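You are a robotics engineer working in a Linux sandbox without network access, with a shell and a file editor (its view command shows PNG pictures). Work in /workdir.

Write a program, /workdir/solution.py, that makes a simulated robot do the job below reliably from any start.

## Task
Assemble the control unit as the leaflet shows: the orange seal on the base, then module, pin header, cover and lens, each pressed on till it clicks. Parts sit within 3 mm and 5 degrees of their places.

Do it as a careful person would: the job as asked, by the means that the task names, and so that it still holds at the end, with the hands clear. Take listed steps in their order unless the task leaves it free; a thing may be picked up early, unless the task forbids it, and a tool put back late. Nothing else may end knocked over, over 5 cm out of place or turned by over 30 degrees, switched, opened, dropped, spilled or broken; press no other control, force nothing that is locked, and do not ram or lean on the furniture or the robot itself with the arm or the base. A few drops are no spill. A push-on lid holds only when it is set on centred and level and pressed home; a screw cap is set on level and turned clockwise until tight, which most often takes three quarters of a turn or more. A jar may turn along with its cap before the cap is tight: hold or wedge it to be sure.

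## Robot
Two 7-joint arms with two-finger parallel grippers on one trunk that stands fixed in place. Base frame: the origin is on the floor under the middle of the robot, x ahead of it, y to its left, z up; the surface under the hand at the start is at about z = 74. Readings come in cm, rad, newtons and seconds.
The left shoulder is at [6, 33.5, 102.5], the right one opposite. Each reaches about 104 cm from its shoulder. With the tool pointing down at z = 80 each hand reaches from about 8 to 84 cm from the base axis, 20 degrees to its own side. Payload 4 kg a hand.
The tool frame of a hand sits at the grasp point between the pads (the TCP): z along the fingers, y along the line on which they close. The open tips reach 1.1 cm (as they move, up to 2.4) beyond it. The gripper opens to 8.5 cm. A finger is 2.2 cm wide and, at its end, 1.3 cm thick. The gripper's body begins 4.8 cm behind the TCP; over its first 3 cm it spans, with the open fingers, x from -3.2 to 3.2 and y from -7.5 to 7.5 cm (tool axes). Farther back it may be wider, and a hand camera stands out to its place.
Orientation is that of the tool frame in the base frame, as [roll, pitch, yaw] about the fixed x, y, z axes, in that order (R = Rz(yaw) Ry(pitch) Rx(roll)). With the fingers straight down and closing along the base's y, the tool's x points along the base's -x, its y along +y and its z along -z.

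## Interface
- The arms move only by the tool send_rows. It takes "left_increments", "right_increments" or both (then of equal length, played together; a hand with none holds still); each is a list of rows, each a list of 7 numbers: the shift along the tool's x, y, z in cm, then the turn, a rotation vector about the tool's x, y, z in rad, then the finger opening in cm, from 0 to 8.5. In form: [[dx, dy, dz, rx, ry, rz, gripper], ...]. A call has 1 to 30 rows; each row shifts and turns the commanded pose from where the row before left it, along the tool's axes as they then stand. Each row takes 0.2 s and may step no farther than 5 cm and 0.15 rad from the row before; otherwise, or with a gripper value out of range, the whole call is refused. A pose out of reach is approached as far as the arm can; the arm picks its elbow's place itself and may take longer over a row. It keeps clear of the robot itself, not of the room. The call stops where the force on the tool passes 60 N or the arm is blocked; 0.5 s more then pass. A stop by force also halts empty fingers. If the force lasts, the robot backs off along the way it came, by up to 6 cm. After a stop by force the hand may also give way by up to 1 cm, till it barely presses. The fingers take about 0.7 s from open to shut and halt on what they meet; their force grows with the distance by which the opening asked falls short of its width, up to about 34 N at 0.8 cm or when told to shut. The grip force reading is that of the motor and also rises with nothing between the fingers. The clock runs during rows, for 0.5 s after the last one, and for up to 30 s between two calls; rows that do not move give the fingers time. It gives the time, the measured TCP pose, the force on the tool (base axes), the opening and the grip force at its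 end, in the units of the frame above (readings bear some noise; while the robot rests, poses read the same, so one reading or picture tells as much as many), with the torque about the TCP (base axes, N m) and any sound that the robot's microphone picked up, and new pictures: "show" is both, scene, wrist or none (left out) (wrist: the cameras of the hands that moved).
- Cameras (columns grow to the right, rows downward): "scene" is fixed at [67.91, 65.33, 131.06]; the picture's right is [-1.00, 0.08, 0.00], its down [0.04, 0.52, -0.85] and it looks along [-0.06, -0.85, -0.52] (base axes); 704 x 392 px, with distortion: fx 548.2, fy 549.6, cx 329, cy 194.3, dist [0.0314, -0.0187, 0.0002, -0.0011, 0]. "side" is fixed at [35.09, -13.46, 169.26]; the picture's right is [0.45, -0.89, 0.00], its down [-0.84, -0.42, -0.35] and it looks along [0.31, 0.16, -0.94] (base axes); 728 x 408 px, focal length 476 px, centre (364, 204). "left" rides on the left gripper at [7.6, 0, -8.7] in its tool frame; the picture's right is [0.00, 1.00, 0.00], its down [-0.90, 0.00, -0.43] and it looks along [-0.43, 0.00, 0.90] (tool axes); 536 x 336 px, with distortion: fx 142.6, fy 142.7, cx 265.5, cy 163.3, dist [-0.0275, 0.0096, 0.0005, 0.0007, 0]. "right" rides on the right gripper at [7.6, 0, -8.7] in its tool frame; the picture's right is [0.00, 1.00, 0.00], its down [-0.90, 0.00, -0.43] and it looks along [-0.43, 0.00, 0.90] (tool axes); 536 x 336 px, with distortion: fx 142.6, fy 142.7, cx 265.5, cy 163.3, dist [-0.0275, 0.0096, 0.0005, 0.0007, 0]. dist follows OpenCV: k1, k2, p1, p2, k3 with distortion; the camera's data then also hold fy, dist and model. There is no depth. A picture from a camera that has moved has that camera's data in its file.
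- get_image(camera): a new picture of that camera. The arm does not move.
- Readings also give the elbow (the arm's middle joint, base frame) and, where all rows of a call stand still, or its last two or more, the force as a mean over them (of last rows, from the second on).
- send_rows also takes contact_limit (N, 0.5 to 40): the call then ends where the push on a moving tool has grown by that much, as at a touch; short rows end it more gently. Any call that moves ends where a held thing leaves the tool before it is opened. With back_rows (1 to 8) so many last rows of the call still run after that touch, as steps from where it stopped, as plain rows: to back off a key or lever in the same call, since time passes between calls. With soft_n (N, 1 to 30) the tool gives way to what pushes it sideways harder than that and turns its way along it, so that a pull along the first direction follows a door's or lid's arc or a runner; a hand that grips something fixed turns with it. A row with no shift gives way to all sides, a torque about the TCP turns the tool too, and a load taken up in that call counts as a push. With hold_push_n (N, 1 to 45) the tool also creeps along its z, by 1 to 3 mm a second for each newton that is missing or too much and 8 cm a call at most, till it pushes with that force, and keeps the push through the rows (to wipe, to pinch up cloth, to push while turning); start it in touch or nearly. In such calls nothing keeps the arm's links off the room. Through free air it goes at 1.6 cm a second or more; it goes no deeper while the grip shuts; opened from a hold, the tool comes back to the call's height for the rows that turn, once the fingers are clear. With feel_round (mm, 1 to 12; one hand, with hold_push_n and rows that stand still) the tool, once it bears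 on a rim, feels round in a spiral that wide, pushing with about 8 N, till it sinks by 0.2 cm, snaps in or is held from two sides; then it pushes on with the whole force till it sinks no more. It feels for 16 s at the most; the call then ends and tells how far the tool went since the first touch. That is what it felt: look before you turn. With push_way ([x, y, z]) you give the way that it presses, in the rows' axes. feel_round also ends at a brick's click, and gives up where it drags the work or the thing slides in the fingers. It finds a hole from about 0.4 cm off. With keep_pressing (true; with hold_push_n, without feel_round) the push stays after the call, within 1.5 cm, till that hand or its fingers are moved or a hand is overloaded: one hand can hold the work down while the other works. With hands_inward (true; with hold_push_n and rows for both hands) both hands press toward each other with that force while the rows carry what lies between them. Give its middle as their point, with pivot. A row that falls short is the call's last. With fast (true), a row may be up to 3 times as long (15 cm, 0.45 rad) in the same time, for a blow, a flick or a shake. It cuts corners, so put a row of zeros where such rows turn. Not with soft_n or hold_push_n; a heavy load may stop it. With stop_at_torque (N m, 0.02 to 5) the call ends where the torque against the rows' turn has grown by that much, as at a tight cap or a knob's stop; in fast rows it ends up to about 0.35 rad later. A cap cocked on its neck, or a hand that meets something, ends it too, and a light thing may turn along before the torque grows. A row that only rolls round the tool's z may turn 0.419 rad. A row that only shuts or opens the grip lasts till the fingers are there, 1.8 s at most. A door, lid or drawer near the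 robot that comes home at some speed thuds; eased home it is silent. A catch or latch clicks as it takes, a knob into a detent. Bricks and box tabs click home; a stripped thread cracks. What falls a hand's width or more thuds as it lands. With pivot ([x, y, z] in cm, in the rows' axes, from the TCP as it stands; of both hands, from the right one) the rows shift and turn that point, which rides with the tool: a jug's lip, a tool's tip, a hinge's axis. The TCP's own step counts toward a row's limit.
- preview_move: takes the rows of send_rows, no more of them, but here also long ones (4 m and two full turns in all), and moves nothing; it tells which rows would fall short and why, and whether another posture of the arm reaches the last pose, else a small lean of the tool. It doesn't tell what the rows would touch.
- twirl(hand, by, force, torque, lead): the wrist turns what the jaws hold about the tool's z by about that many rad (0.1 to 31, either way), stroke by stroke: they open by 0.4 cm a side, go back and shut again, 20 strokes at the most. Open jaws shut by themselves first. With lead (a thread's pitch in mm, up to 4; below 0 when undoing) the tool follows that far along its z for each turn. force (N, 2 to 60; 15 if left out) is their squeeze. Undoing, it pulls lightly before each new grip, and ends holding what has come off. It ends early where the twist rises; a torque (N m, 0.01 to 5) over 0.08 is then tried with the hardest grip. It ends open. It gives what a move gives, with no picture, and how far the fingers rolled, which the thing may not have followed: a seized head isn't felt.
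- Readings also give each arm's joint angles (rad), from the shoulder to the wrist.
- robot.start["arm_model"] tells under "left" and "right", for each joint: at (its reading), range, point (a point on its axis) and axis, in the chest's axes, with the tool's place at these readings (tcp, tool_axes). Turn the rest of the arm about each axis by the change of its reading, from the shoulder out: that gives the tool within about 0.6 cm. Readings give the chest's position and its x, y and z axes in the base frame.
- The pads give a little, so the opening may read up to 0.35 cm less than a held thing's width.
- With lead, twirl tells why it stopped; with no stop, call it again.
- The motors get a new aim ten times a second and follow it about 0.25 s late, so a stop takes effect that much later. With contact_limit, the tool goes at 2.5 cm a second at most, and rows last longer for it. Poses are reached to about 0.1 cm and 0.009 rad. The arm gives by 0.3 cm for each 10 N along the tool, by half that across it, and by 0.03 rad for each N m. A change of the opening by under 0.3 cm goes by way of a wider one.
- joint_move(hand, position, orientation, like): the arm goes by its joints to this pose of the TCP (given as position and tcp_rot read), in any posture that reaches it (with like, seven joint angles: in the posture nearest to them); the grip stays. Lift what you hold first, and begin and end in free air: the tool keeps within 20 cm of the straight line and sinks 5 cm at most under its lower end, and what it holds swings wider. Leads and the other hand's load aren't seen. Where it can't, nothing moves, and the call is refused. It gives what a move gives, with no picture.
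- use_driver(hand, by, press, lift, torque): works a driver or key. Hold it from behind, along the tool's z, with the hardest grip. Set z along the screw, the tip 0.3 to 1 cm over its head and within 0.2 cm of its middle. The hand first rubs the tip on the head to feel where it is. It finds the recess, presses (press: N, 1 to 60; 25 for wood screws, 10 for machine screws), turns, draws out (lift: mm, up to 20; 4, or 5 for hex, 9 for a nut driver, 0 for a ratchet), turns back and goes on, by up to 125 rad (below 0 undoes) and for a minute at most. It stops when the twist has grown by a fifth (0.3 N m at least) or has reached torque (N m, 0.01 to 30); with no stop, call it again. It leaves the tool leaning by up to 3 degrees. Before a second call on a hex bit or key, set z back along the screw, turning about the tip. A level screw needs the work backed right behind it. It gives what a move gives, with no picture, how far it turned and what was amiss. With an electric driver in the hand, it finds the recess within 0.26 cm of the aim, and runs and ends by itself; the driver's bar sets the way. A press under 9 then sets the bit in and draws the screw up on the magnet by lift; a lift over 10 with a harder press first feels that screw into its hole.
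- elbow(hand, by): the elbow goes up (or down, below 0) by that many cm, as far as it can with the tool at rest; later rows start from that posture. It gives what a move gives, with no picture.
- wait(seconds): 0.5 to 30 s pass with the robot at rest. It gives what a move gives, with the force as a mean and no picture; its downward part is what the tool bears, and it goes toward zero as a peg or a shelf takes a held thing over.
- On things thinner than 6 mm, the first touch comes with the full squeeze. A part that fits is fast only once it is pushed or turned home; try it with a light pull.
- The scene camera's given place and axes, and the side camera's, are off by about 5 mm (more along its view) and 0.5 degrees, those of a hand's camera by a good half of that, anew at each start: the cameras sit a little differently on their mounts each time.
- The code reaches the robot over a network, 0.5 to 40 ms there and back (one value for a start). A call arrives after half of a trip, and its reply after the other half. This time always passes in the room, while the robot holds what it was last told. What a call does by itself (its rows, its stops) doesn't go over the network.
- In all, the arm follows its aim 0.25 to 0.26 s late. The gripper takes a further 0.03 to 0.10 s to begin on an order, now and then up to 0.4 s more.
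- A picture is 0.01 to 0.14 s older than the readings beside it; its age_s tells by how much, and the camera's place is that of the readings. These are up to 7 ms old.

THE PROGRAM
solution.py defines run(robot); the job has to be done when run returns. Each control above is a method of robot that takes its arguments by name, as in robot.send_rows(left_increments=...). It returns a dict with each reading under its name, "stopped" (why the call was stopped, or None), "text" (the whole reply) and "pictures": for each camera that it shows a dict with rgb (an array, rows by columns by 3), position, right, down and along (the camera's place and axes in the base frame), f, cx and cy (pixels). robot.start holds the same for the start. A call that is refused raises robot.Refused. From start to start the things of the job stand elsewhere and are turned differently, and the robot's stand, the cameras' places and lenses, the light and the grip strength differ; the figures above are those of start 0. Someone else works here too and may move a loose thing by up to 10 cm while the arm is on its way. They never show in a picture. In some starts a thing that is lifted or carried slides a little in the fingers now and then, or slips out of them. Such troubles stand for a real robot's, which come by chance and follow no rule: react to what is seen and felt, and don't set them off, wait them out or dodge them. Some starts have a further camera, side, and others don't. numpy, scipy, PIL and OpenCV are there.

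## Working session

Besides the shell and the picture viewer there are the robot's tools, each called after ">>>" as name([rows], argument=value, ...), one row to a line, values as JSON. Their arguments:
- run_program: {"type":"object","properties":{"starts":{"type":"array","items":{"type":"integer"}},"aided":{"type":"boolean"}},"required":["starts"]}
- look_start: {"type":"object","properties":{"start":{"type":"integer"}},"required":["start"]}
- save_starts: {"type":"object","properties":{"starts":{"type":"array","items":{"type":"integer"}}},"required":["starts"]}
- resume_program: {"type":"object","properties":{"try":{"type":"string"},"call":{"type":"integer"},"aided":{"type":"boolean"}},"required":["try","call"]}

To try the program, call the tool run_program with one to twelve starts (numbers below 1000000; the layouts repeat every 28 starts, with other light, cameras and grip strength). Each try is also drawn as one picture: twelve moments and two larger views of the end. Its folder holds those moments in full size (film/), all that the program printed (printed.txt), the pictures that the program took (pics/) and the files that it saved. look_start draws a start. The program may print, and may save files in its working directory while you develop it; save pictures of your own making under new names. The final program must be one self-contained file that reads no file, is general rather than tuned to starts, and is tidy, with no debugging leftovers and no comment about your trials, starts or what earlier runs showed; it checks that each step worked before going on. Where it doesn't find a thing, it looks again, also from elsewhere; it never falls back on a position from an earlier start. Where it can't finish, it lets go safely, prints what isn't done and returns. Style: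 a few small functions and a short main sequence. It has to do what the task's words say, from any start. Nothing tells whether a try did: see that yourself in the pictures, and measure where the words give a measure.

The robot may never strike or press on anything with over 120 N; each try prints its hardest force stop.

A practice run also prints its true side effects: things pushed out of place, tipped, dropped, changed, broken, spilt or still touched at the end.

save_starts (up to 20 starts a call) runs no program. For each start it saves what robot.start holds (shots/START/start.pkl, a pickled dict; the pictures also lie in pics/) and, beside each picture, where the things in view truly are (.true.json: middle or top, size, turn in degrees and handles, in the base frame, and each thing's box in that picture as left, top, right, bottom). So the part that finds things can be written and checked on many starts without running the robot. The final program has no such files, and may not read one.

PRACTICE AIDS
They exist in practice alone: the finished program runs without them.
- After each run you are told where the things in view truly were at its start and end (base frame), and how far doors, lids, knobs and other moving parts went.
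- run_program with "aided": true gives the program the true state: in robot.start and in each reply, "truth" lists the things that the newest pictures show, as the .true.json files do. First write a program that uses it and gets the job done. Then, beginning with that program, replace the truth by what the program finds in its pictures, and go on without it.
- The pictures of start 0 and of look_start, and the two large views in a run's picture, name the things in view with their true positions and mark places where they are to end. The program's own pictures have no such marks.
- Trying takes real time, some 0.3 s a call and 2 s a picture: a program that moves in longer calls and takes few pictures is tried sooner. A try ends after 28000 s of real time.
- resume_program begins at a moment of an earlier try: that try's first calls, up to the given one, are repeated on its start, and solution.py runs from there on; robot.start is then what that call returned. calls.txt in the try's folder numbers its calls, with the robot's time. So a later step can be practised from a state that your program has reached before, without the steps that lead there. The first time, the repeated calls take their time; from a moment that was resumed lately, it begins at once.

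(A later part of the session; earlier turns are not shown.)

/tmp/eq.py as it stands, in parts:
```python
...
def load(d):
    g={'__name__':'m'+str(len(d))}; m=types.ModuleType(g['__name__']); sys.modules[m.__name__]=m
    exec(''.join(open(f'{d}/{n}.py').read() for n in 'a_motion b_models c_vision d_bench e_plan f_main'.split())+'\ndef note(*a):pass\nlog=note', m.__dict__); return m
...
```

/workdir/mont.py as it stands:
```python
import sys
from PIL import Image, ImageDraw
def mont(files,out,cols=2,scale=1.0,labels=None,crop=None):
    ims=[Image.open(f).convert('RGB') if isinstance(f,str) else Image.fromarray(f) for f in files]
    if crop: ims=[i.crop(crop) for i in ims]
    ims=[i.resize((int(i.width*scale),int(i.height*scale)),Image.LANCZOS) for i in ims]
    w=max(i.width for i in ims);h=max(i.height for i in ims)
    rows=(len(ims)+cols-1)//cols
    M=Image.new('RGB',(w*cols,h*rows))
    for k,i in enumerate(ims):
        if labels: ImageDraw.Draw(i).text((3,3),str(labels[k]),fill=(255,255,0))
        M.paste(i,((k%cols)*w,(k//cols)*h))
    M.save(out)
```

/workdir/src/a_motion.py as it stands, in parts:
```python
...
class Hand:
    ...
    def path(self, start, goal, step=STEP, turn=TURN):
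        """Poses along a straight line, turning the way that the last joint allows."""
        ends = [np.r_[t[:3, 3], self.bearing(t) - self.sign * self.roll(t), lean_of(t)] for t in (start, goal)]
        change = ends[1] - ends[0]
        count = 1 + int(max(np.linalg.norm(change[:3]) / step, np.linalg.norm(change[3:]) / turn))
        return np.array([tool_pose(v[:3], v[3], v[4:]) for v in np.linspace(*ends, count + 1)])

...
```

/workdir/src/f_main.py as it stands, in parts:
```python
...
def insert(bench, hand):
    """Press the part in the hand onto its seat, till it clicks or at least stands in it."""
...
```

```bash
cd /workdir; python3 - <<'E'
import sys;sys.path.insert(0,'.')
from mont import mont
import cv2,glob,json,numpy as np
fs=sorted(glob.glob('runs/048_start6007/pics/*_[lr]*.png'),key=lambda f:int(f.split('/')[-1].split('_')[0]))
print(len(fs))
out=[]
for i,f in enumerate(fs):
    j=json.load(open(f[:-4]+'.json'))
    out.append((i,f.split('/')[-1][:-4],j['position']))
low=[o for o in out if o[2][2]<89.2]
print(' '.join('%d:%s(%.0f,%.0f,%.0f)'%(i,n,*p) for i,n,p in low))
E
```

```text
201
10:034_left(57,-3,89) 57:336_right(56,17,85) 91:629_left(52,-8,86) 98:687_right(70,-13,86) 105:732_right(69,-13,86) 112:778_right(70,-12,87) 119:823_right(69,-13,86) 126:867_right(67,-13,87) 133:909_right(68,-13,87) 140:950_right(66,-13,87) 147:995_right(66,-12,86) 169:1099_right(63,-12,86) 195:1222_right(47,14,86)
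```

View /workdir/runs/048_start6007/film.png

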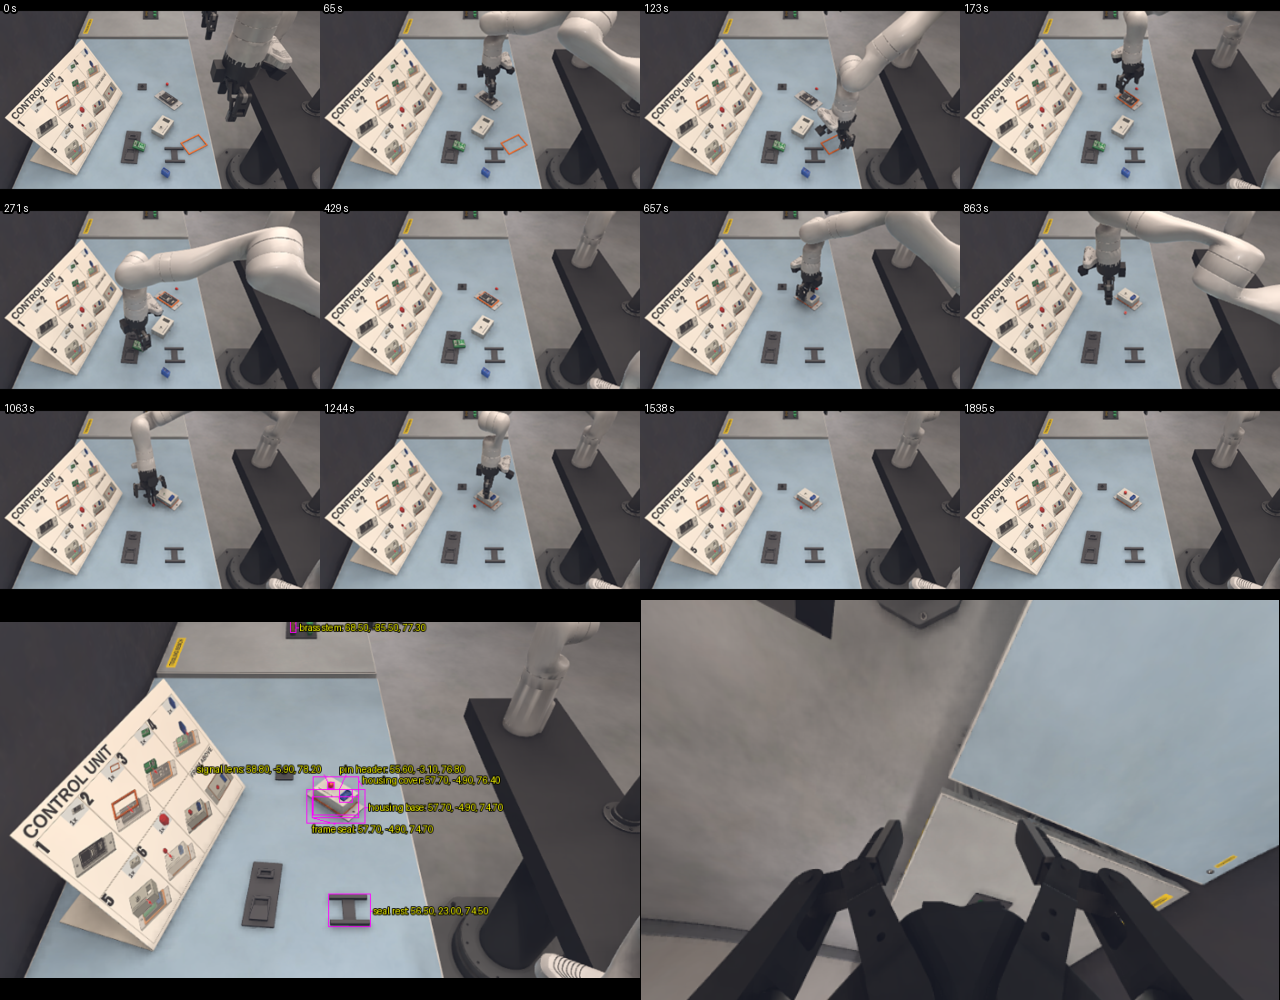

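```bash
cd /workdir && cmp solution.py old/tidy3.py && echo same && wc -l solution.py && ls src && ls runs | tail -15 && cat runs/048_start6007/printed.txt
```

```text
same
1311 solution.py
a_motion.py
b_models.py
c_vision.py
d_bench.py
e_plan.py
f_main.py
046_start901558
046_start977704
047_start71234
048_start5995
048_start5996
048_start5997
048_start5998
048_start6000
048_start6001
048_start6003
048_start6004
048_start6005
048_start6007
048_start6011
048_start6015
Trying again: the seal has slipped out of the fingers.
Trying again: the module has slipped out of the fingers.
Trying again: the module has slipped out of the fingers.
Trying again: the lens does not go home.
Trying again: the fingers missed the lens.
Trying again: the fingers missed the lens.
Trying again: the fingers missed the lens.
Trying again: the fingers missed the lens.
Trying again: the fingers missed the lens.
Trying again: the fingers missed the lens.
Trying again: the fingers missed the lens.
Trying again: the fingers missed the lens.
Trying again: the lens could not be taken as it lay.
Trying again: something is in the way to the lens.
The control unit is assembled.
```

```bash
cd /workdir && sed -n 1,480p solution.py
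```

```text
"""Assemble the control unit: seal, module, pin header, cover and lens onto the base.

Each part is found by fitting a model of it to pictures from the hands' cameras, taken with the grasp that best suits
both where it lies and its seat, and pressed on till it clicks. A part that slips or will not go home is looked for
and taken anew.

Lengths are in cm, angles in rad, and poses are 4 x 4 matrices in the robot's base frame.
"""
import itertools
from contextlib import suppress
from dataclasses import dataclass

import cv2
import numpy as np
from scipy import ndimage
from scipy.spatial.transform import Rotation

# ---------------------------------------------------------------- geometry

UP = np.array([0., 0., 1.])
FINGERS_DOWN = np.diag([1., -1., -1., 1.])


def pose(shift=(0, 0, 0), turn=(0, 0, 0)):
    """A pose from a shift and a rotation vector."""
    matrix = np.eye(4)
    matrix[:3, :3] = Rotation.from_rotvec(turn).as_matrix()
    matrix[:3, 3] = shift
    return matrix


def apply(matrix, points):
    """Points carried by a pose, or by each of several."""
    return points @ np.swapaxes(matrix[..., :3, :3], -1, -2) + matrix[..., None, :3, 3]


def between(start, goal):
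    """The shift and the rotation vector from one pose to another, in the first one's axes."""
    step = np.linalg.inv(start) @ goal
    return step[:3, 3], Rotation.from_matrix(step[:3, :3]).as_rotvec()


def distance(start, goal):
    return np.linalg.norm(goal[:3, 3] - start[:3, 3])


def excess(value, limit):
    return np.maximum(value - limit, 0)


def raised(matrix, by):
    return pose(by * UP) @ matrix


def tool_pose(point, heading, lean=(0, 0, 0)):
    """Fingers down with the camera toward the heading, then leant by a rotation vector."""
    return pose(point, lean) @ pose(turn=heading * UP) @ FINGERS_DOWN


def heading_of(tool):
    return np.arctan2(tool[..., 1, 0] + tool[..., 0, 1], tool[..., 0, 0] - tool[..., 1, 1])


def lean_of(tool):
    upright = tool_pose((0, 0, 0), heading_of(tool))
    return Rotation.from_matrix(tool[:3, :3] @ upright[:3, :3].T).as_rotvec()


# ---------------------------------------------------------------- the hands

WIDE = 8.5                  # full opening
REACH = 72.8                # from the shoulder to the wrist's centre, with a margin
FOLDED = 35.0               # the same where the elbow gets near its stop
WRIST = 31.0                # from the wrist's centre to the TCP
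MID_ROLL = 0.5              # middle of the last joint's useful range
POSTURE = [-.5, .4, 0, 1.75, 0, 1, 2.4]     # about the joint angles at home
STEP, TURN = 4.5, .12       # the most that a row shifts and turns
TOUCH = 4                   # newtons that end a careful move


def fingertip(opening):
    """How far the fingertips reach beyond the TCP."""
    return np.interp(opening, [0, 1, 3, 4, 5.5, 6.5, 7.5, 8.5], [2.39, 2.44, 2.36, 2.25, 2.0, 1.77, 1.46, 1.1])


def hand_outline(closed, opened):
    """Points on the hand, in the tool frame, as its fingers go from one opening to another."""
    body = ((3.2, 7.5, -4.8), (-3.2, 7.5, -4.8), (3.2, 3.5, -4.8), (-3.2, 3.5, -4.8), (10.7, 2.5, -8),
            (10.7, 2.5, -12), (7, 2.5, -8), (-6.2, 2.5, -9), (9.5, 4.5, -15), (-4.5, 4.5, -30))
    finger = ((closed, .35, 0), (closed, 1.1, 0),
              (opened, .7, 0), (opened, 1.6, 0), (opened, 1.8, 1.7), (opened, 3.3, 3.5))
    points = [(x, side * y, z) for x, y, z in body for side in (-1, 1)]
    for x, side in itertools.product(np.linspace(-1.1, 1.1, 5), (-1, 1)):
        points += [(x, side * (opening / 2 + out), fingertip(opening) - back) for opening, out, back in finger]
    return np.array(points)


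class Setback(Exception):
    """A step did not work out."""


class Lost(Exception):
    """A thing is nowhere to be seen, or out of reach."""


class Hand:
    """One arm. Every move is worked out from the measured pose."""

    def __init__(self, robot, side):
        self.robot, self.side = robot, side
        self.sign = 1 if side == "left" else -1
        self.shoulder = np.array([6, 33.5 * self.sign, 102.5])
        self.home = tool_pose((42, 55 * self.sign, 93), -2.0 * self.sign)
        self.mount = np.eye(4)          # correction of the camera's given pose
        self.balance = 1                # correction of its colours
        self.grip = WIDE                # the opening asked for
        self.task = None                # the plan for the part that it holds
        self.clicks = 0                 # those heard, less the pops of parts that came loose again
        self.read(robot.start)

    def read(self, reply):
        self.reply = reply
        self.tool = pose(reply[f"{self.side}_position"])
        self.tool[:3, :3] = Rotation.from_euler("xyz", reply[f"{self.side}_tcp_rot"]).as_matrix()
        self.opening = reply[f"{self.side}_opening"]
        self.force = np.array(reply[f"{self.side}_ft_force"])
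        self.clicks += reply["text"].count("snap") - reply["text"].count("pop")
        _, shoulder, *_, wrist, self.last_joint = reply[f"{self.side}_joint angles"]
        self.flipped = shoulder < -.1 or wrist < -.5        # bent the other way than usual, which limits the reach

    @property
    def holding(self):
        return self.task and self.opening > self.grip + .2

    def stretch(self, tool):
        """The vector from the shoulder to the wrist's centre."""
        return tool[..., :3, 3] - WRIST * tool[..., :3, 2] - self.shoulder

    def bearing(self, tool):
        arm = self.stretch(tool)
        return np.arctan2(arm[..., 1], arm[..., 0])

    def roll(self, tool):
        """About the angle of the last joint, which cannot turn through its stop."""
        near = self.last_joint if tool is self.tool else MID_ROLL
        angle = self.sign * (self.bearing(tool) - heading_of(tool))
        return near + (angle - near + np.pi) % (2 * np.pi) - np.pi

    def path(self, start, goal, step=STEP, turn=TURN):
        """Poses along a straight line, turning the way that the last joint allows."""
        ends = [np.r_[t[:3, 3], self.bearing(t) - self.sign * self.roll(t), lean_of(t)] for t in (start, goal)]
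        change = ends[1] - ends[0]
        count = 1 + int(max(np.linalg.norm(change[:3]) / step, np.linalg.norm(change[3:]) / turn))
        return np.array([tool_pose(v[:3], v[3], v[4:]) for v in np.linspace(*ends, count + 1)])

    def rows(self, waypoints, step, turn):
        legs = [self.path(start, goal, step, turn) for start, goal in itertools.pairwise([self.tool, *waypoints])]
        steps = [np.concatenate(between(a, b)) for leg in legs for a, b in itertools.pairwise(leg)]
        return [[*change.tolist(), float(self.grip)] for change in steps]

    def send(self, rows, **options):
        """Play rows; True if they all ran."""
        for first in range(0, len(rows), 30):
            increments = {f"{self.side}_increments": rows[first:first + 30]}
            self.read(self.robot.send_rows(**increments, show="none", **options))
            if "left the tool" in self.reply["text"]:
                self.stay(4)
                return False
            if self.task and not self.holding:
                raise Setback(f"the {self.task.part.name} has slipped out of the fingers")
            if self.reply["stopped"] or "out of reach" in self.reply["text"]:
                return False
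        return True

    def move(self, *waypoints, step=STEP, **options):
        return self.send(self.rows(waypoints, step, TURN), **options)

    def settle(self, goal):
        """Take out what the arm's friction leaves of the way to the goal."""
        for _ in range(5):
            shift, turn = between(self.tool, goal)
            if np.abs(shift).max() < .04 and np.abs(turn).max() < .006:
                break
            if not self.move(self.tool @ pose(.8 * shift, .8 * turn), contact_limit=TOUCH):
                break

    def stay(self, count=1):
        return self.send([[0, 0, 0, 0, 0, 0, float(self.grip)]] * count)

    def set_grip(self, opening):
        self.grip = np.clip(opening, 0, WIDE)
        self.stay(4)

    def unwind(self, height):
        """Rise to a height, turning the last joint off its stop, and go home by the joints into the usual posture."""
        if self.tool[2, 3] < height:
            self.move(raised(self.tool, 4), step=2)
            point = (*(.8 * self.tool + .2 * self.home)[:2, 3], height)
            self.move(tool_pose(point, heading_of(self.tool) + self.sign * self.last_joint / 4), step=2)
        if self.tool[2, 3] > height - 8:
            with suppress(self.robot.Refused):
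                self.read(self.robot.joint_move(
                    hand=self.side, position=self.home[:3, 3].tolist(), like=POSTURE,
                    orientation=Rotation.from_matrix(self.home[:3, :3]).as_euler("xyz").tolist()))

    def reaches(self, *waypoints):
        """Whether the arm can pass through all these poses."""
        try:
            reply = self.robot.preview_move(**{f"{self.side}_increments": self.rows(waypoints, 25, .7)})
        except self.robot.Refused:
            return False
        return "short" not in reply["text"]

    def facing(self, point, roll, offset):
        """A pose that has a point at an offset in its frame, leant as far as the reach demands."""
        outward = np.r_[(point - self.shoulder)[:2], 0]
        heading = np.arctan2(outward[1], outward[0]) - self.sign * roll
        axis = np.cross(outward, UP) / np.linalg.norm(outward)
        for lean in np.arange(0, .7, .05):
            tool = tool_pose(point, heading, lean * axis) @ pose(-offset * (1 + .9 * lean * UP))
            if np.linalg.norm(self.stretch(tool)) < REACH - 1:
                break
        return tool

    def strain(self, tools):
        """A cost for poses near the arm's limits, infinite beyond them."""
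        arm, roll = self.stretch(tools), self.roll(tools)
        length = np.linalg.norm(arm, axis=-1)
        backward = -np.sum(arm[..., :2] * tools[..., :2, 2], axis=-1) / length
        cost = .25 * (excess(length, REACH - 2.5) + excess(FOLDED + 6, length))
        cost += 3 * excess(np.abs(roll - .4), 2.2) + 10 * excess(backward, .45)
        return np.where((length > FOLDED) & (length < REACH) & (roll > -2.25) & (roll < 3.3), cost, np.inf)


# ---------------------------------------------------------------- the parts

BENCH, LIGHT, DARK, ORANGE, GREEN, BLUE, RED = range(7)
COLOURS = np.array([[112, 138, 160], [135, 145, 152], [50, 56, 65], [160, 90, 58],
                    [45, 100, 70], [39, 59, 110], [125, 45, 52]], np.float32)


def box(x0, x1, y1, y0=None):
    y0 = -y1 if y0 is None else y0
    return np.array([[x0, y0], [x1, y0], [x1, y1], [x0, y1]])


def disc(x, radius):
    angles = np.arange(12) * np.pi / 6
    return radius * np.c_[np.cos(angles), np.sin(angles)] + (x, 0)


def solid(colour, z0, z1, outline, holes=(), top=None):
    """The faces of an upright prism in drawing order, each as (colour, z0, z1, contours)."""
    def ring(points, z):
        return np.c_[points, np.full(len(points), z)]

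    def walls(lower, upper):
        lower, upper = ring(lower, z0), ring(upper, z1)
        return [[np.array([lower[i - 1], lower[i], upper[i], upper[i - 1]])] for i in range(len(lower))]

    top = outline if top is None else top
    faces = [[ring(contour, z1) for contour in (top, *holes)]]
    if z1 > z0:
        inside = [wall for hole in holes for wall in walls(hole[::-1], hole[::-1])]
        faces = inside + walls(outline, top) + faces + [[ring(contour, z0) for contour in (outline[::-1], *holes)]]
    return [(colour, z0, z1, contours) for contours in faces]


def marking(colour, z, outline, holes=()):
    """A single face, seen from the side from which its outline runs anticlockwise."""
    return solid(colour, z, z, outline, holes)


def shifted(model, shift):
    return [(colour, z0 + shift[2], z1 + shift[2], [contour + shift for contour in contours])
            for colour, z0, z1, contours in model]


def corners(model):
    return np.concatenate([face[3][0] for face in model])


# The parts' shapes, each standing upright on its origin with its long side along x.
BASE = [*solid(LIGHT, 0, .46, box(-6.19, 6.19, 2.9)),
        *marking(DARK, .46, disc(-5.31, .31)), *marking(DARK, .46, disc(5.31, .31)),
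        *solid(LIGHT, .46, .84, box(-3.86, 3.86, 2.36)), *solid(LIGHT, .84, .96, box(-3.86, 3.86, 2.36)),
        *solid(DARK, .96, 1.5, box(-3.7, 3.7, 2.2), [box(-.58, .6, 1.18), box(2.23, 3.17, .97)]),
        *marking(LIGHT, 1.5, box(-3.56, 1.17, 1.66), [box(-3.44, 1.05, 1.54)])]
SEAL = solid(ORANGE, 0, .4, box(-4.4, 4.4, 2.9), [box(-3.9, 3.9, 2.4)])
MODULE = [*solid(DARK, 0, .42, box(.7, 1.7, 1.1)), *solid(GREEN, .42, 1.37, box(-2.27, 2.27, 1.57)),
          *solid(DARK, 1.37, 1.5, box(.55, 1.1, .4, -.25)), *solid(GREEN, 1.37, 1.76, box(-1.98, .28, 1.09)),
          *marking(LIGHT, 1.76, box(-1.98, .28, 1.09), [box(-1.83, .13, .94)]),
          *marking(GREEN, 1.76, box(-1.58, -.17, .66, .09)), *marking(GREEN, 1.76, box(-1.08, -.67, -.2, -.7)),
          *solid(LIGHT, 1.37, 1.82, box(1.26, 2.07, 1.08)), *marking(DARK, 1.82, box(1.44, 1.89, .9))]
HEADER = [*solid(DARK, 0, .42, box(-.39, .39, .9)), *solid(BLUE, .42, 2.4, box(-.68, .68, 1.38)),
          *solid(BLUE, 2.4, 2.98, box(-.68, .68, 1.38)), *solid(BLUE, 2.98, 3.56, box(-.57, .57, 1.27)),
          *marking(BLUE, 3.56, box(-.42, .42, 1.13))]
COVER = [*solid(LIGHT, 0, 2.67, box(-4.26, 4.26, 2.76), [box(-3.98, 3.98, 2.48)]),
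         *marking(LIGHT, 2.4, box(-3.98, 3.98, 2.48)[::-1], [box(1.97, 3.44, 1.43), box(-1.82, -1.22, .3)]),
         *marking(LIGHT, 2.67, box(-4.26, 4.26, 2.76)), *marking(DARK, 2.67, box(1.97, 3.44, 1.43)),
         *marking(LIGHT, 2.67, box(-3.48, .89, -1.75, -2.06)),
         *solid(LIGHT, 2.67, 2.95, disc(-1.52, .79)), *marking(DARK, 2.95, disc(-1.52, .33))]
LENS = [*solid(RED, 0, .58, disc(0, .29)), *solid(RED, .58, 1.2, disc(0, .66)),
        *solid(RED, 1.2, 1.6, disc(0, .66), top=disc(0, .3))]


@dataclass
class Grip:
    """Two opposite faces of a part by which it can be held."""
    frame: np.ndarray       # in the part's, with x along the faces and y along the line on which the fingers close
    width: float
    length: float
    heights: tuple          # lower and upper edge of the faces
    floors: tuple = ()      # (half width, height) of what the fingertips must stay above at the seat, if fit for that

    @property
    def overturn(self):
        """The half turn about the closing line that leaves the faces where they are."""
        middle = self.frame @ pose(np.mean(self.heights) * UP)
        return middle @ pose(turn=(0, np.pi, 0)) @ np.linalg.inv(middle)


@dataclass
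class Part:
    name: str
    model: list
    symmetry: int = 1       # how many headings look and fit alike
    turns: tuple = ((0, 0, 0),)     # the ways it may lie, the usual one first
    tilt: float = .3        # how far it may lean when it lies the usual way
    seat: tuple = (0, 0, 0)         # its place in the base's frame
    entry: float = 0        # height above the seat at which it first meets the unit
    grips: tuple = ()
    clicks: bool = True
    tumble: float = np.pi           # how far it can be tilted before it looks as it did before
    two_faced: bool = False         # whether it looks the same from above when it stands upside down

    def alike(self, place):
        return np.array([place @ pose(turn=2 * np.pi * k / self.symmetry * UP) for k in range(self.symmetry)])


QUARTER = np.pi / 2
OVERTURNED = (np.pi, 0, 0)
BY_SIDES, BY_ENDS = pose(), pose(turn=QUARTER * UP)
BY_TOP_AND_FOOT = pose(turn=-QUARTER * UP) @ pose(turn=(QUARTER, 0, 0))
HOUSING = Part("base", BASE, tilt=.002)
PARTS = (
    Part("seal", SEAL, 2, seat=(0, 0, .46), entry=1.05, clicks=False, tumble=QUARTER,
         grips=(Grip(BY_SIDES, 5.8, 8.8, (0, .4), ((1.1, -.24),)),
                Grip(BY_SIDES @ pose((0, 2.65, 0)), .5, 5.4, (0, .4)),
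                Grip(BY_ENDS @ pose((0, 4.15, 0)), .5, 2.4, (0, .4)))),
    Part("module", MODULE, 1, ((0, -.14, 0), (QUARTER, 0, 0), (-QUARTER, 0, 0), OVERTURNED), .3, (-1.19, 0, 1.08), .45,
         (Grip(BY_SIDES, 3.2, 4.6, (.42, 1.35), ((1.1, .55),)), Grip(BY_ENDS, 4.6, 3.2, (.42, 1.35), ((1.1, .55),)))),
    Part("header", HEADER, 2, ((0, 0, 0), (0, QUARTER, 0), (QUARTER, 0, 0), OVERTURNED), .02, (2.7, 0, 1.08), .45,
         (Grip(BY_SIDES, 2.8, 1.4, (.42, 3), ((1.1, 1),)), Grip(BY_ENDS, 1.4, 2.8, (.42, 3), ((1.1, 1.95),)),
          Grip(pose(1.78 * UP) @ BY_TOP_AND_FOOT, 3.55, 1.8, (-.4, .4)))),
    Part("cover", COVER, 1, ((0, 0, 0), (0, 1, 0), (0, -1, 0), OVERTURNED), .3, (0, 0, .88), 3.8,
         (Grip(BY_SIDES, 5.5, 8.5, (0, 2.67), ((1.1, .6),)),)),
    Part("lens", LENS, 12, ((0, 0, 0), (0, QUARTER, 0)), .02, (-1.53, 0, 3.27), .6, two_faced=True,
         grips=(Grip(BY_SIDES, 1.34, .2, (.58, 1.25), ((.42, .66), (1.1, .4))),
                Grip(pose(.85 * UP) @ BY_TOP_AND_FOOT, 1.7, .5, (-.5, .3)))))


# ---------------------------------------------------------------- seeing

SOFT = 0.8                  # the pictures' blur, in pixels
TRUST = 0.02                # how much a face's listed colour counts against the one seen
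OUTLIER = 12                # the difference in colour from which a pixel counts less
MOUNT_DOUBT = np.array([.3, .3, .3, .006, .006, .006])      # how far a hand's camera may be shifted and turned
BENCH_HEIGHT = 74.0         # about; a touch tells more
FINE = 4                    # subpixels per pixel when a part is drawn


def blur(image, sigma):
    return cv2.GaussianBlur(image, (2 * int(2.5 * sigma + .5) + 1,) * 2, sigma)


def classify(rgb):
    """The colour class of each pixel of a balanced picture."""
    red, green, blue = np.moveaxis(blur(rgb, 0.6), -1, 0)
    total = red + green + blue + 1
    warmth, tint = (red - blue) / total, (green - (red + blue) / 2) / total
    return np.select([total < 90, tint > .035, (warmth > -.03) & (tint < -.28 * (warmth + .12) - .005), warmth > .02,
                      (warmth < -.17) & (tint < -.03), total < np.where(warmth < -.1, 190, 240), warmth < -.09],
                     [DARK, GREEN, RED, ORANGE, BLUE, DARK, BENCH], LIGHT)


class View:
    """A pinhole camera with, for each colour, how much each pixel speaks for it (1) or against it (-1)."""

    def __init__(self, given, lens, hand=None):
        self.given, self.lens, self.hand = given, lens, hand
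        self.rgb = self.hidden = self.evidence = None

    @property
    def camera(self):
        return self.given @ self.hand.mount if self.hand else self.given

    def project(self, points):
        local = apply(np.linalg.inv(self.camera), points) @ self.lens.T
        return local[..., :2] / np.maximum(local[..., 2:], 1e-3)

    def sample(self, image, points):
        """The image's values at points in space, NaN where these are out of sight."""
        column, row = np.moveaxis(np.clip(np.rint(self.project(points)), -1, 1e4).astype(int), -1, 0)
        inside = (column >= 0) & (column < image.shape[1]) & (row >= 0) & (row < image.shape[0])
        row, column = row * inside, column * inside
        values = image[row, column].astype(np.float32)
        values[~inside | self.hidden[row, column]] = np.nan
        return values


def behind_gripper(view):
    """The pixels whose rays meet the fingers, the gripper's body or what it holds."""
    camera = np.linalg.inv(view.hand.tool) @ view.camera
    rows, columns = np.indices(view.rgb.shape[:2])
    rays = np.dstack([columns, rows, np.ones_like(rows)]) @ (camera[:3, :3] @ np.linalg.inv(view.lens)).T
    _, y, z = np.moveaxis(camera[:3, 3] + rays * ((1.2 - camera[0, 3]) / np.minimum(rays[..., :1], -1e-6)), -1, 0)
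    return (z < -4.3) | ((z < 1.6) & (np.abs(y) > 2.9)) if view.hand.grip == WIDE else z < 5


def hand_view(hand):
    """A picture from the hand's camera, undistorted and balanced by the bench's colour."""
    hand.stay()
    picture = hand.robot.get_image(camera=hand.side)["pictures"][hand.side]
    given = pose(picture["position"])
    given[:3, :3] = np.c_[picture["right"], picture["down"], picture["along"]]
    lens = np.array([[picture["f"], 0, picture["cx"]], [0, picture.get("fy", picture["f"]), picture["cy"]], [0, 0, 1]])
    view = View(given, lens, hand)
    view.rgb = np.float32(cv2.undistort(picture["rgb"], lens, np.array(picture.get("dist", np.zeros(5)))))
    view.hidden = behind_gripper(view) | (view.rgb.max(axis=2) == 0)
    middle = np.mgrid[52:78:1., -40:40:1., BENCH_HEIGHT:BENCH_HEIGHT + 1].reshape(3, -1).T
    samples = view.sample(view.rgb, middle)
    if np.isfinite(samples[:, 0]).sum() > 300:
        hand.balance = COLOURS[BENCH] / np.nanmedian(samples, axis=0)
    view.rgb *= hand.balance
    view.classes = classify(view.rgb)
    view.evidence = np.float32([np.where(view.classes == colour, 1, -1) for colour in range(len(COLOURS))])
    return view


CELL = 0.25                 # of the map of the bench
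GRID = np.moveaxis(np.mgrid[30:100:CELL, -60:60:CELL, 0:1], 0, -1)[:, :, 0]


def top_view(views, height):
    """The views merged into one from far above, true for things at this height."""
    layers = np.array([view.sample(view.classes, GRID + height * UP) for view in views])
    seen = np.maximum(np.isfinite(layers).sum(axis=0), 1)
    top = View(tool_pose(GRID[0, 0] + (height + 1e4) * UP, np.pi / 2), np.diag([1e4 / CELL, 1e4 / CELL, 1]))
    top.evidence = np.float32([2 * (layers == colour).sum(axis=0) / seen - 1 for colour in range(len(COLOURS))])
    return top


def cells(points):
    """The index of the grid cells under these points."""
    index = np.clip((points[..., :2] - GRID[0, 0, :2]) / CELL, 0, np.subtract(GRID.shape[:2], 1)).astype(int)
    return index[..., 0], index[..., 1]


def distance_to(mask):
    return ndimage.distance_transform_edt(~mask) * CELL


def beyond_bench(bare):
    """Where the bench ends or the leaflet stands: the wide areas in which no bare bench was seen."""
    size = int(12 / CELL)
    return ndimage.maximum_filter(ndimage.uniform_filter(np.float32(bare), size) < .04, size + 2)


class Patch:
    """The piece of a view round a part, in which the part's model is drawn and compared."""

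    def __init__(self, view, model, place, margin):
        self.view, self.model = view, model
        pixels = view.project(apply(place, corners(model)))
        size = np.array(view.evidence.shape[:0:-1])
        self.low = np.clip(pixels.min(axis=0) - margin, 0, size - 8).astype(int)
        high = np.clip(pixels.max(axis=0) + margin, self.low + 8, size).astype(int)
        self.box = np.s_[self.low[1]:high[1], self.low[0]:high[0]]
        self.shape = tuple(high - self.low)[::-1]
```

```bash
cd /workdir && sed -n 480,900p solution.py
```

```text
        self.shape = tuple(high - self.low)[::-1]
        self.colours = np.array([face[0] for face in model])
        contours = [contour for face in model for contour in face[3]]
        self.points = np.concatenate(contours)
        self.cuts = np.cumsum([len(contour) for contour in contours])[:-1]
        firsts = np.array([face[3][0][:3] for face in model])
        self.origins, self.normals = firsts[:, 0], np.cross(firsts[:, 1] - firsts[:, 0], firsts[:, 2] - firsts[:, 1])

    def draw(self, place, fine):
        """The numbers of the faces in sight, and how much of each pixel each of them covers."""
        eye = (np.linalg.inv(place) @ self.view.camera)[:3, 3]
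        pixels = (self.view.project(apply(place, self.points)) - self.low + .5) * fine - .5
        outlines = iter(np.split(np.rint(np.clip(pixels, -1e4, 1e4) * 16).astype(np.int32), self.cuts))
        polygons = [[next(outlines) for _ in face[3]] for face in self.model]
        facing = np.flatnonzero(np.sum((eye - self.origins) * self.normals, axis=1) > 0)
        image = np.zeros(np.multiply(self.shape, fine), np.uint8)
        for i in sorted(facing, key=lambda i: min(eye[2] - self.model[i][1], self.model[i][2] - eye[2])):
            cv2.fillPoly(image, polygons[i], int(i + 1), shift=4)
        faces = np.union1d(np.flatnonzero(cv2.calcHist([image], [0], None, [255], [1, 256])), facing[:1])
        masks = (cv2.compare(image, int(i + 1), cv2.CMP_EQ) for i in faces)
        cover = [cv2.resize(mask, self.shape[::-1], interpolation=cv2.INTER_AREA) for mask in masks]
        return faces, np.float32(cover) / 255

    def layers(self, place):
        """How much of each pixel each of the model's colours covers, and the main colour."""
        faces, cover = self.draw(place, 2)
        layers = {colour: cover[self.colours[faces] == colour].sum(axis=0) for colour in set(self.colours[faces])}
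        return layers, max(layers, key=lambda colour: layers[colour].sum())

    def colouring(self, place):
        """The share of the model on which the picture shows the right colour."""
        layers, _ = self.layers(place)
        right = sum(layer[self.view.classes[self.box] == colour].sum() for colour, layer in layers.items())
        return right / max(np.sum(list(layers.values())), 1)

    def agreement(self, place, shifts):
        """How well the picture's colours agree with the model's at each shift."""
        wanted, main = self.layers(place)
        inside = sum(wanted.values())
        wanted[main] -= .3 * (cv2.dilate(inside, np.ones((7, 7))) - inside)
        centre = apply(place, self.points).mean(axis=0)
        moves = self.view.project(centre + shifts) - self.view.project(centre[None])
        moves = np.rint(moves).clip(-500, 500).astype(int)
        first, size = moves.min(axis=0), np.ptp(moves, axis=0) + self.shape[::-1]
        crop = np.c_[np.eye(2), -self.low - first]
        total = sum(cv2.matchTemplate(cv2.warpAffine(self.view.evidence[colour], crop, size), template, cv2.TM_CCORR)
                    for colour, template in wanted.items())
        return total[moves[:, 1] - first[1], moves[:, 0] - first[0]]

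    def background(self, alpha, colour):
        """The picture with the part, and all that has its colour, filled in from around."""
        rgb = self.view.rgb[self.box]
        own = cv2.dilate(np.uint8(self.view.classes[self.box] == colour), np.ones((3, 3)))
        known = np.float32((cv2.dilate(alpha, np.ones((3, 3))) < .1) & (own == 0))[..., None]
        filled = COLOURS[BENCH]
        for sigma in (8, 3, 1.2):
            filled = (blur(rgb * known, sigma) + .02 * filled) / (blur(known, sigma)[..., None] + .02)
        return np.where(known > 0, rgb, filled)

    def flow(self, place, faces, cover):
        """How each pixel's column and row change with each small shift and turn of the part."""
        camera = np.linalg.inv(place) @ self.view.camera
        eye, lens = camera[:3, 3], self.view.lens @ camera[:3, :3].T
        rows, columns = np.mgrid[self.box]
        rays = np.float32(np.dstack([columns, rows, np.ones_like(rows)]) @ np.linalg.inv(lens).T)
        depth = 1e-4 * np.linalg.norm(eye)
        for i, share in zip(faces, cover):
            extent = (self.model[i][3][0] - eye) @ lens[2]
            plane = (self.origins[i] - eye) @ self.normals[i] / np.minimum(rays @ self.normals[i], -1e-9)
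            depth = depth + share * np.clip(plane, extent.min(), extent.max())
        depth = (depth / (cover.sum(axis=0) + 1e-4))[..., None]
        shifts = [(lens[axis] - pixels[..., None] * lens[2]) / depth for axis, pixels in enumerate((columns, rows))]
        points = eye + rays * depth
        return np.float32([np.moveaxis(np.dstack([shift, np.cross(points, shift)]), -1, 0) for shift in shifts])

    def equations(self, place, sigma):
        """The normal equations for a small step of the part, and the mismatch with and without the part.

        Each face takes the colour that the picture shows there; only detail of about the blur's size counts.
        """
        def band(image):
            return (blur(image, sigma) - blur(image, 2 + 2 * sigma)).reshape(-1, *image.shape[2:])

        faces, cover = self.draw(place, FINE)
        cover = np.array([blur(face, SOFT) for face in cover])
        rgb, alpha, palette = self.view.rgb[self.box], cover.sum(axis=0), COLOURS[self.colours[faces]]
        background = self.background(alpha, self.colours[faces[cover.sum(axis=(1, 2)).argmax()]])
        soft = blur(background, SOFT)
        design = np.array([band(face) for face in cover])
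        solver = np.float32(np.linalg.inv(design @ design.T + TRUST * sigma ** 3 * np.eye(len(faces)))) @ design
        rest = band(rgb - soft * (1 - alpha[..., None]))
        palette = palette + solver @ (rest - design.T @ palette)
        error, layer = rest - design.T @ palette, np.tensordot(cover, palette, (0, 0))
        edges = [np.gradient(layer, axis=axis) - soft * np.gradient(alpha, axis=axis)[..., None] for axis in (1, 0)]
        across, down = self.flow(place, faces, cover)[..., None]
        slopes = np.array([band(change) for change in -across * edges[0] - down * edges[1]])
        slopes -= design.T @ (solver @ slopes)
        size, bare = (np.sum(values ** 2, axis=1) / OUTLIER ** 2 for values in (error, band(rgb - soft)))
        weighted = (slopes / (1 + size)[:, None]).reshape(6, -1) / 30 ** 2
        mismatch = [np.log1p(size).sum(), np.log1p(bare).sum()]
        return weighted @ slopes.reshape(6, -1).T, weighted @ error.ravel(), mismatch


def adjoint(matrix):
    """Carries a small step (shift, turn) from the axes of a pose into those of its parent."""
    rotation = matrix[:3, :3]
    return np.block([[rotation, np.cross(matrix[:3, 3], rotation.T).T], [np.zeros((3, 3)), rotation]])


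@dataclass
class Belief:
    """Where a model is expected, and the doubt about that as shifts and turns about its middle."""
    model: list
    place: np.ndarray
    doubt: tuple


def refine(belief, views, place, blurs, calibrate=False):
    """Move a model till it matches the views. Gives its place, and each view's mismatch with and without it.

    With calibrate, the mount of the camera that took the views is corrected as well.
    """
    hand, frame, inverse = views[0].hand, pose(middle_of(belief.model, belief.place)), np.linalg.inv
    prior = np.diag(1 / np.square(np.r_[belief.doubt, MOUNT_DOUBT * (1 if calibrate else 1e-4)]))
    patches = [Patch(view, belief.model, place, 12) for view in views]
    for sigma in blurs:
        mount = hand.mount if calibrate else np.eye(4)
        strayed = between(frame, place @ inverse(belief.place) @ frame) + between(np.eye(4), mount)
        matrix, vector, mismatch = prior, -prior @ np.concatenate(strayed), []
        for patch in patches:
            square, pull, cost = patch.equations(place, sigma)
            chain = np.c_[adjoint(inverse(place) @ frame), -adjoint(inverse(place) @ patch.view.camera)]
            matrix, vector, mismatch = matrix + chain.T @ square @ chain, vector + chain.T @ pull, mismatch + [cost]
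        step = np.linalg.solve(matrix, vector)
        place = frame @ pose(step[:3], step[3:6]) @ inverse(frame) @ place
        if calibrate:
            hand.mount = hand.mount @ pose(step[6:9], step[9:])
    return place, np.array(mismatch)


def best_fit(beliefs, views, calibrate=False):
    """Of several beliefs, the one that explains most. Gives its place and the share explained in each view."""
    fits = []
    for belief in beliefs:
        place, mismatch = refine(belief, views, belief.place, (3, 2, 2, 1.3))
        colours = sum(Patch(view, belief.model, place, 4).agreement(place, np.zeros((1, 3)))[0] for view in views)
        fits.append((np.diff(mismatch).sum() + colours, place, belief))
    _, place, belief = max(fits, key=lambda fit: fit[0])
    if calibrate:
        place, _ = refine(belief, views, belief.place, (4, 4, 3, 3, 2, 1.3), calibrate)
    place, mismatch = refine(belief, views, place, (1, 1, 1), calibrate)
    coloured = np.mean([Patch(view, belief.model, place, 4).colouring(place) for view in views]) > .5
    return place, coloured * (1 - mismatch[:, 0] / np.maximum(mismatch[:, 1], 1))


def search(model, views, places, shifts):
    """Each place at the shift where the colours agree best, the best first."""
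    found = []
    for place in places:
        scores = sum(Patch(view, model, place, 4).agreement(place, shifts) for view in views)
        found.append((scores.max(), pose(shifts[scores.argmax()]) @ place))
    return [place for _, place in sorted(found, key=lambda entry: -entry[0])]


def middle_of(model, place):
    points = corners(model)
    return apply(place, (points.min(axis=0) + points.max(axis=0))[None] / 2)[0]


def turned(model, place, turn):
    """A place turned about the model's middle."""
    middle = middle_of(model, place)
    return pose(middle, turn) @ pose(-middle) @ place


def resting(model, point, turn, headings=np.radians(np.arange(0, 360, 15))):
    """Poses of a model that lies on a point after a turn, one for each heading."""
    lying = pose(turn=turn)
    foot = np.r_[middle_of(model, lying)[:2], apply(lying, corners(model))[:, 2].min()]
    return [pose(point, heading * UP) @ pose(-foot) @ lying for heading in headings]


# ---------------------------------------------------------------- finding things

CLEAR = 5.5                 # height above the bench at which hands and parts travel
SLIDE = .8                  # how far a part may have slid down the fingers
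ENOUGH = .3                 # share of a picture's detail that a model must explain
WASHED_OUT = 235            # the bench's brightness in a picture from which light things merge with it
MIDDLE = (58, 0)            # of what both arms reach
SURVEY = ((57, 18, -2.9), (66, 10, 0), (62, 9, 1.4))    # x, y and heading of the left hand; the right one mirrors them
NEARBY = np.mgrid[-3:3.01:.15, -3:3.01:.15, 0:3.6:.5].reshape(3, -1).T      # shifts at which a model is tried
CLOSE = np.mgrid[-.6:.61:.1, -.6:.61:.1, -.6:.61:.2].reshape(3, -1).T


class Bench:
    """The hands, and what they have found out about the bench and the things on it."""

    def __init__(self, robot):
        self.hands = [Hand(robot, side) for side in ("left", "right")]
        self.viewers = self.hands                       # those whose cameras can be used
        self.height = BENCH_HEIGHT
        self.overview = []                              # the views of the last survey
        self.room = np.zeros(GRID.shape[:2])            # from each cell to the next thing or edge
        self.beyond = np.zeros(GRID.shape[:2])          # how far each cell lies outside the bench, or inside (< 0)
        self.points = {}                                # where each thing was last seen or let go
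        self.base, self.base_views = None, []
        self.fitted = []
        self.caution = 1                                # grows while the fingers meet things or miss the part

    @property
    def clicks(self):
        return sum(hand.clicks for hand in self.hands)

    def nearest(self, point):
        return self.hands[int(point[1] < 0)]

    def viewer(self, point):
        return self.nearest(point) if self.nearest(point) in self.viewers else self.viewers[0]

    def seat(self, part):
        return self.base @ pose(part.seat)

    def overhang(self, points):
        """How far each point reaches into the space of the leaflet, which leans back from its foot."""
        depth = self.beyond[cells(points)] * (points[..., 0] > 65)
        return excess(depth, .45 * excess(points[..., 2], self.height))

    def unit(self, *more):
        """The model of the base with the parts that are on it."""
        parts = [*self.fitted, *more]
        hidden = "module" if any(part.name == "cover" for part in parts) else None
        return BASE + [face for part in parts if part.name != hidden for face in shifted(part.model, part.seat)]


def travel(bench, hand, goal):
    """Go to a pose, or as near as keeps the hand and its load above all things and clear of the leaflet."""
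    outline = hand_outline(hand.opening, hand.opening)
    if hand.task:
        load = apply(np.linalg.inv(hand.task.hold), corners(hand.task.part.model))
        outline = np.r_[outline, load, load + SLIDE * UP]

    def clearing(tools):
        points = apply(tools, outline)
        lift = excess(bench.height + CLEAR, points[..., 2].min())
        return pose((-bench.overhang(points + lift * UP).max(), 0, lift))

    goal = clearing(goal) @ goal
    for attempt in range(4):
        if attempt == 2 or attempt == 0 and hand.flipped and not hand.task:
            hand.unwind(bench.height + 20)
        start = raised(hand.tool, clearing(hand.tool)[2, 3])
        detour = clearing(hand.path(start, goal))
        waypoints = [start, detour @ start, detour @ goal, goal] if np.abs(detour[:3, 3]).max() > .3 else [start, goal]
        if hand.move(*waypoints, step=2.5 if hand.task else STEP) or attempt and distance(hand.tool, goal) < 3:
            return
    raise Setback(f"the {hand.side} hand does not get to {goal[:3, 3].round()}")


def call_up(bench, hand):
    """Park the other hand."""
    for other in bench.hands:
        if other is not hand and distance(other.tool, other.home) > 3:
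            travel(bench, other, other.home)


def look(bench, hand, tool):
    call_up(bench, hand)
    travel(bench, hand, tool)
    return hand_view(hand)


def exposure(hand):
    """How bright the bench is in a picture from the hand's camera."""
    hand_view(hand)
    return np.max(COLOURS[BENCH] / hand.balance)


def try_cameras(bench):
    """Leave out a camera whose pictures are washed out; the other hand then looks for both."""
    levels = [exposure(hand) for hand in bench.hands]
    bench.viewers = [hand for hand, level in zip(bench.hands, levels) if level <= max(WASHED_OUT, min(levels))]


def survey(bench):
    """Look the whole bench over; a hand that does so alone leans over to the far side as well."""
    bench.overview = [look(bench, hand, tool_pose((x, y * hand.sign, bench.height + 20), heading * hand.sign))
                      for hand in bench.viewers for x, y, heading in SURVEY]
    if len(bench.viewers) == 1:
        hand = bench.viewers[0]
        bench.overview += look_round(bench, hand, np.array([62, -20 * hand.sign, bench.height]), back=15)
    bare = top_view(bench.overview, bench.height).evidence[BENCH] > 0
    outside = beyond_bench(bare)
    bench.room, bench.beyond = distance_to(~bare), distance_to(~outside) - distance_to(outside)


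def free_spots(bench, radius):
    """Points on the bench with that much room round them, nearest to the middle first."""
    points = GRID[bench.room > min(radius, bench.room.max() - .5)] + bench.height * UP
    for taken in bench.points.values():
        gaps = np.linalg.norm(points - taken, axis=1)
        points = points[gaps >= min(radius + 4, gaps.max())]
    return points[np.argsort(np.linalg.norm(points[:, :2] - MIDDLE, axis=1))]


def feel_height(bench):
    """Touch the bench with closed fingers where it is bare."""
    for _ in range(3):
        point = free_spots(bench, 6)[0]
        hand = bench.viewer(point)
        touch = hand.facing(point, 2, fingertip(0) * UP)
        view = look(bench, hand, touch)
        if np.nanmean(view.sample(view.classes == BENCH, GRID[:17, :17] - GRID[8, 8] + point)) > .97:
            break
        survey(bench)
    hand.set_grip(0)
    if hand.move(raised(touch, 1.2), step=1, contact_limit=TOUCH):
        hand.move(raised(touch, -1.2), step=.1, contact_limit=TOUCH)
    height = apply(hand.tool, hand_outline(0, 0))[:, 2].min()
    if abs(height - bench.height) < 1:
        bench.height = height
    travel(bench, hand, hand.tool)
    hand.set_grip(WIDE)


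def spot(bench, model, views, wrong):
    """The point on the bench at which views from afar seem to show a model, other than the wrong ones."""
    top = top_view(views, bench.height + .65 * corners(model)[:, 2].max())
    top.evidence[:, bench.beyond > 0] = -1
    points = GRID[(bench.beyond < 0) & (np.abs(GRID[..., 1]) < 50)]
    for point in wrong:
        points = points[np.linalg.norm(points[:, :2] - point[:2], axis=1) > 2.5]
    places = resting(model, GRID[100, 200] + bench.height * UP, (0, 0, 0))
    return middle_of(model, search(model, [top], places, points - GRID[100, 200])[0])


def lay(bench, part, place):
    """A fitted place made to rest on the bench, where it nearly does."""
    for turn in part.turns:
        up = (place @ np.linalg.inv(pose(turn=turn)))[:3, 2]
        if up[2] > np.cos(.04):
            place = turned(part.model, place, np.cross(up, UP))
    gap = apply(place, corners(part.model))[:, 2].min() - bench.height
    return raised(place, -gap) if gap < .2 else place


def as_usual(part, model, views, point):
    """Beliefs about a part that lies near a point in one of its usual ways."""
    flat = part is HOUSING
    shifts, beliefs = NEARBY[NEARBY[:, 2] == 0] if flat else NEARBY, []
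    for turn in part.turns:
        upright = turn == part.turns[0]
        headings = np.radians(np.arange(0, 360 / (part.symmetry if upright else 1), 15))
        places = search(model, views, resting(model, point, turn, headings), shifts)
        places = places[:3 if upright else 1] + ([turned(model, places[0], np.pi * UP)] if len(headings) > 12 else [])
        tilt = part.tilt if upright else .1
        beliefs += [Belief(model, place, (2, 2, .005 if flat else 1, tilt, tilt, .3)) for place in places]
    return beliefs


def as_fallen(part, views, point):
    """Beliefs about a part that may lean on something in any way."""
    model, places = part.model, []
    for tilt in np.arange(.4, part.tumble, .45):
        count = 1 + int(12 * np.sin(tilt) / part.symmetry)
        for way in np.linspace(0, 2 * np.pi / part.symmetry, count, endpoint=False):
            turn = tilt * np.array([np.cos(way), np.sin(way), 0])
            places += resting(model, point, turn, np.radians(np.arange(0, 360, 24)))
    places = search(model, views, places, NEARBY[NEARBY[:, 2] < 2])[:8]
    for step in (.2, .1, .1):
        nudges = step * np.r_[np.zeros((1, 3)), np.eye(3), -np.eye(3)]
        places = [search(model, views, [turned(model, place, nudge) for nudge in nudges], CLOSE)[0] for place in places]
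    return [Belief(model, place, (2, 2, 1, .3, .3, .3)) for place in places]


def measure(bench, part, models, views, point, calibrate):
    """The place of a part that close views show near a point, and the share of each view that it explains."""
    point = np.r_[point[:2], bench.height]
    beliefs = [belief for model in models for belief in as_usual(part, model, views, point)]
    place, shares = best_fit(beliefs, views, calibrate)
    if part is not HOUSING and np.median(shares) < 2.2 * ENOUGH:
        return best_fit([Belief(part.model, place, beliefs[0].doubt), *as_fallen(part, views, point)], views)
    return place, shares


def look_round(bench, hand, point, attempt=0, back=6.5):
    """Close views of a point from three sides, which change a little with each attempt."""
    rolls = np.array([-1.3, .55, 2.4])[::1 if hand.roll(hand.tool) < MID_ROLL else -1] + .2 * (attempt % 3)
    return [look(bench, hand, hand.facing(point, roll, back * UP)) for roll in rolls]


def glance(bench, hand, point, attempt):
    """A view of a point from a loaded hand, turned so that the load hangs over the bare bench and far from its edge."""
    wanted = hand.roll(hand.task.goal @ hand.task.hold)
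    rolls = np.r_[wanted, -1.8:3:.3]
    tools = np.array([hand.facing(point, roll, np.array([7, 0, 9])) for roll in rolls])
    below = cells(tools[:, :3, 3])
    cost = np.abs(rolls - wanted) + excess(bench.beyond[below], -9) + .3 * excess(4, bench.room[below])
    return [look(bench, hand, tools[np.argsort(cost)[3 * attempt]])]


def locate(bench, part, models, hand=None, calibrate=False):
    """Find a thing and measure its place from close by. Gives the place and the views."""
    holding, wrong = hand and hand.task, []
    point = bench.points.get(part.name)
    if point is None:
        point = spot(bench, models[0], bench.overview, wrong)
    for attempt in range(3 if holding else 9):
        viewer = hand or bench.viewer(point)
        views = (glance if holding else look_round)(bench, viewer, point, attempt)
        if calibrate:
            viewer.mount = np.eye(4)
        place, shares = measure(bench, part, models, views, point, calibrate)
        if (shares.min() - .15 if calibrate else np.median(shares)) > ENOUGH:
            bench.points[part.name] = middle_of(part.model, place)
            return lay(bench, part, place), views
        if attempt % 3 == 1 and not holding:
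            survey(bench)
        elif attempt:
            wrong = wrong[-1:] + [point]
        point = spot(bench, models[0], views if attempt == 0 or holding else bench.overview, wrong)
    raise (Setback if holding else Lost)(f"the {part.name} is not to be seen")
```

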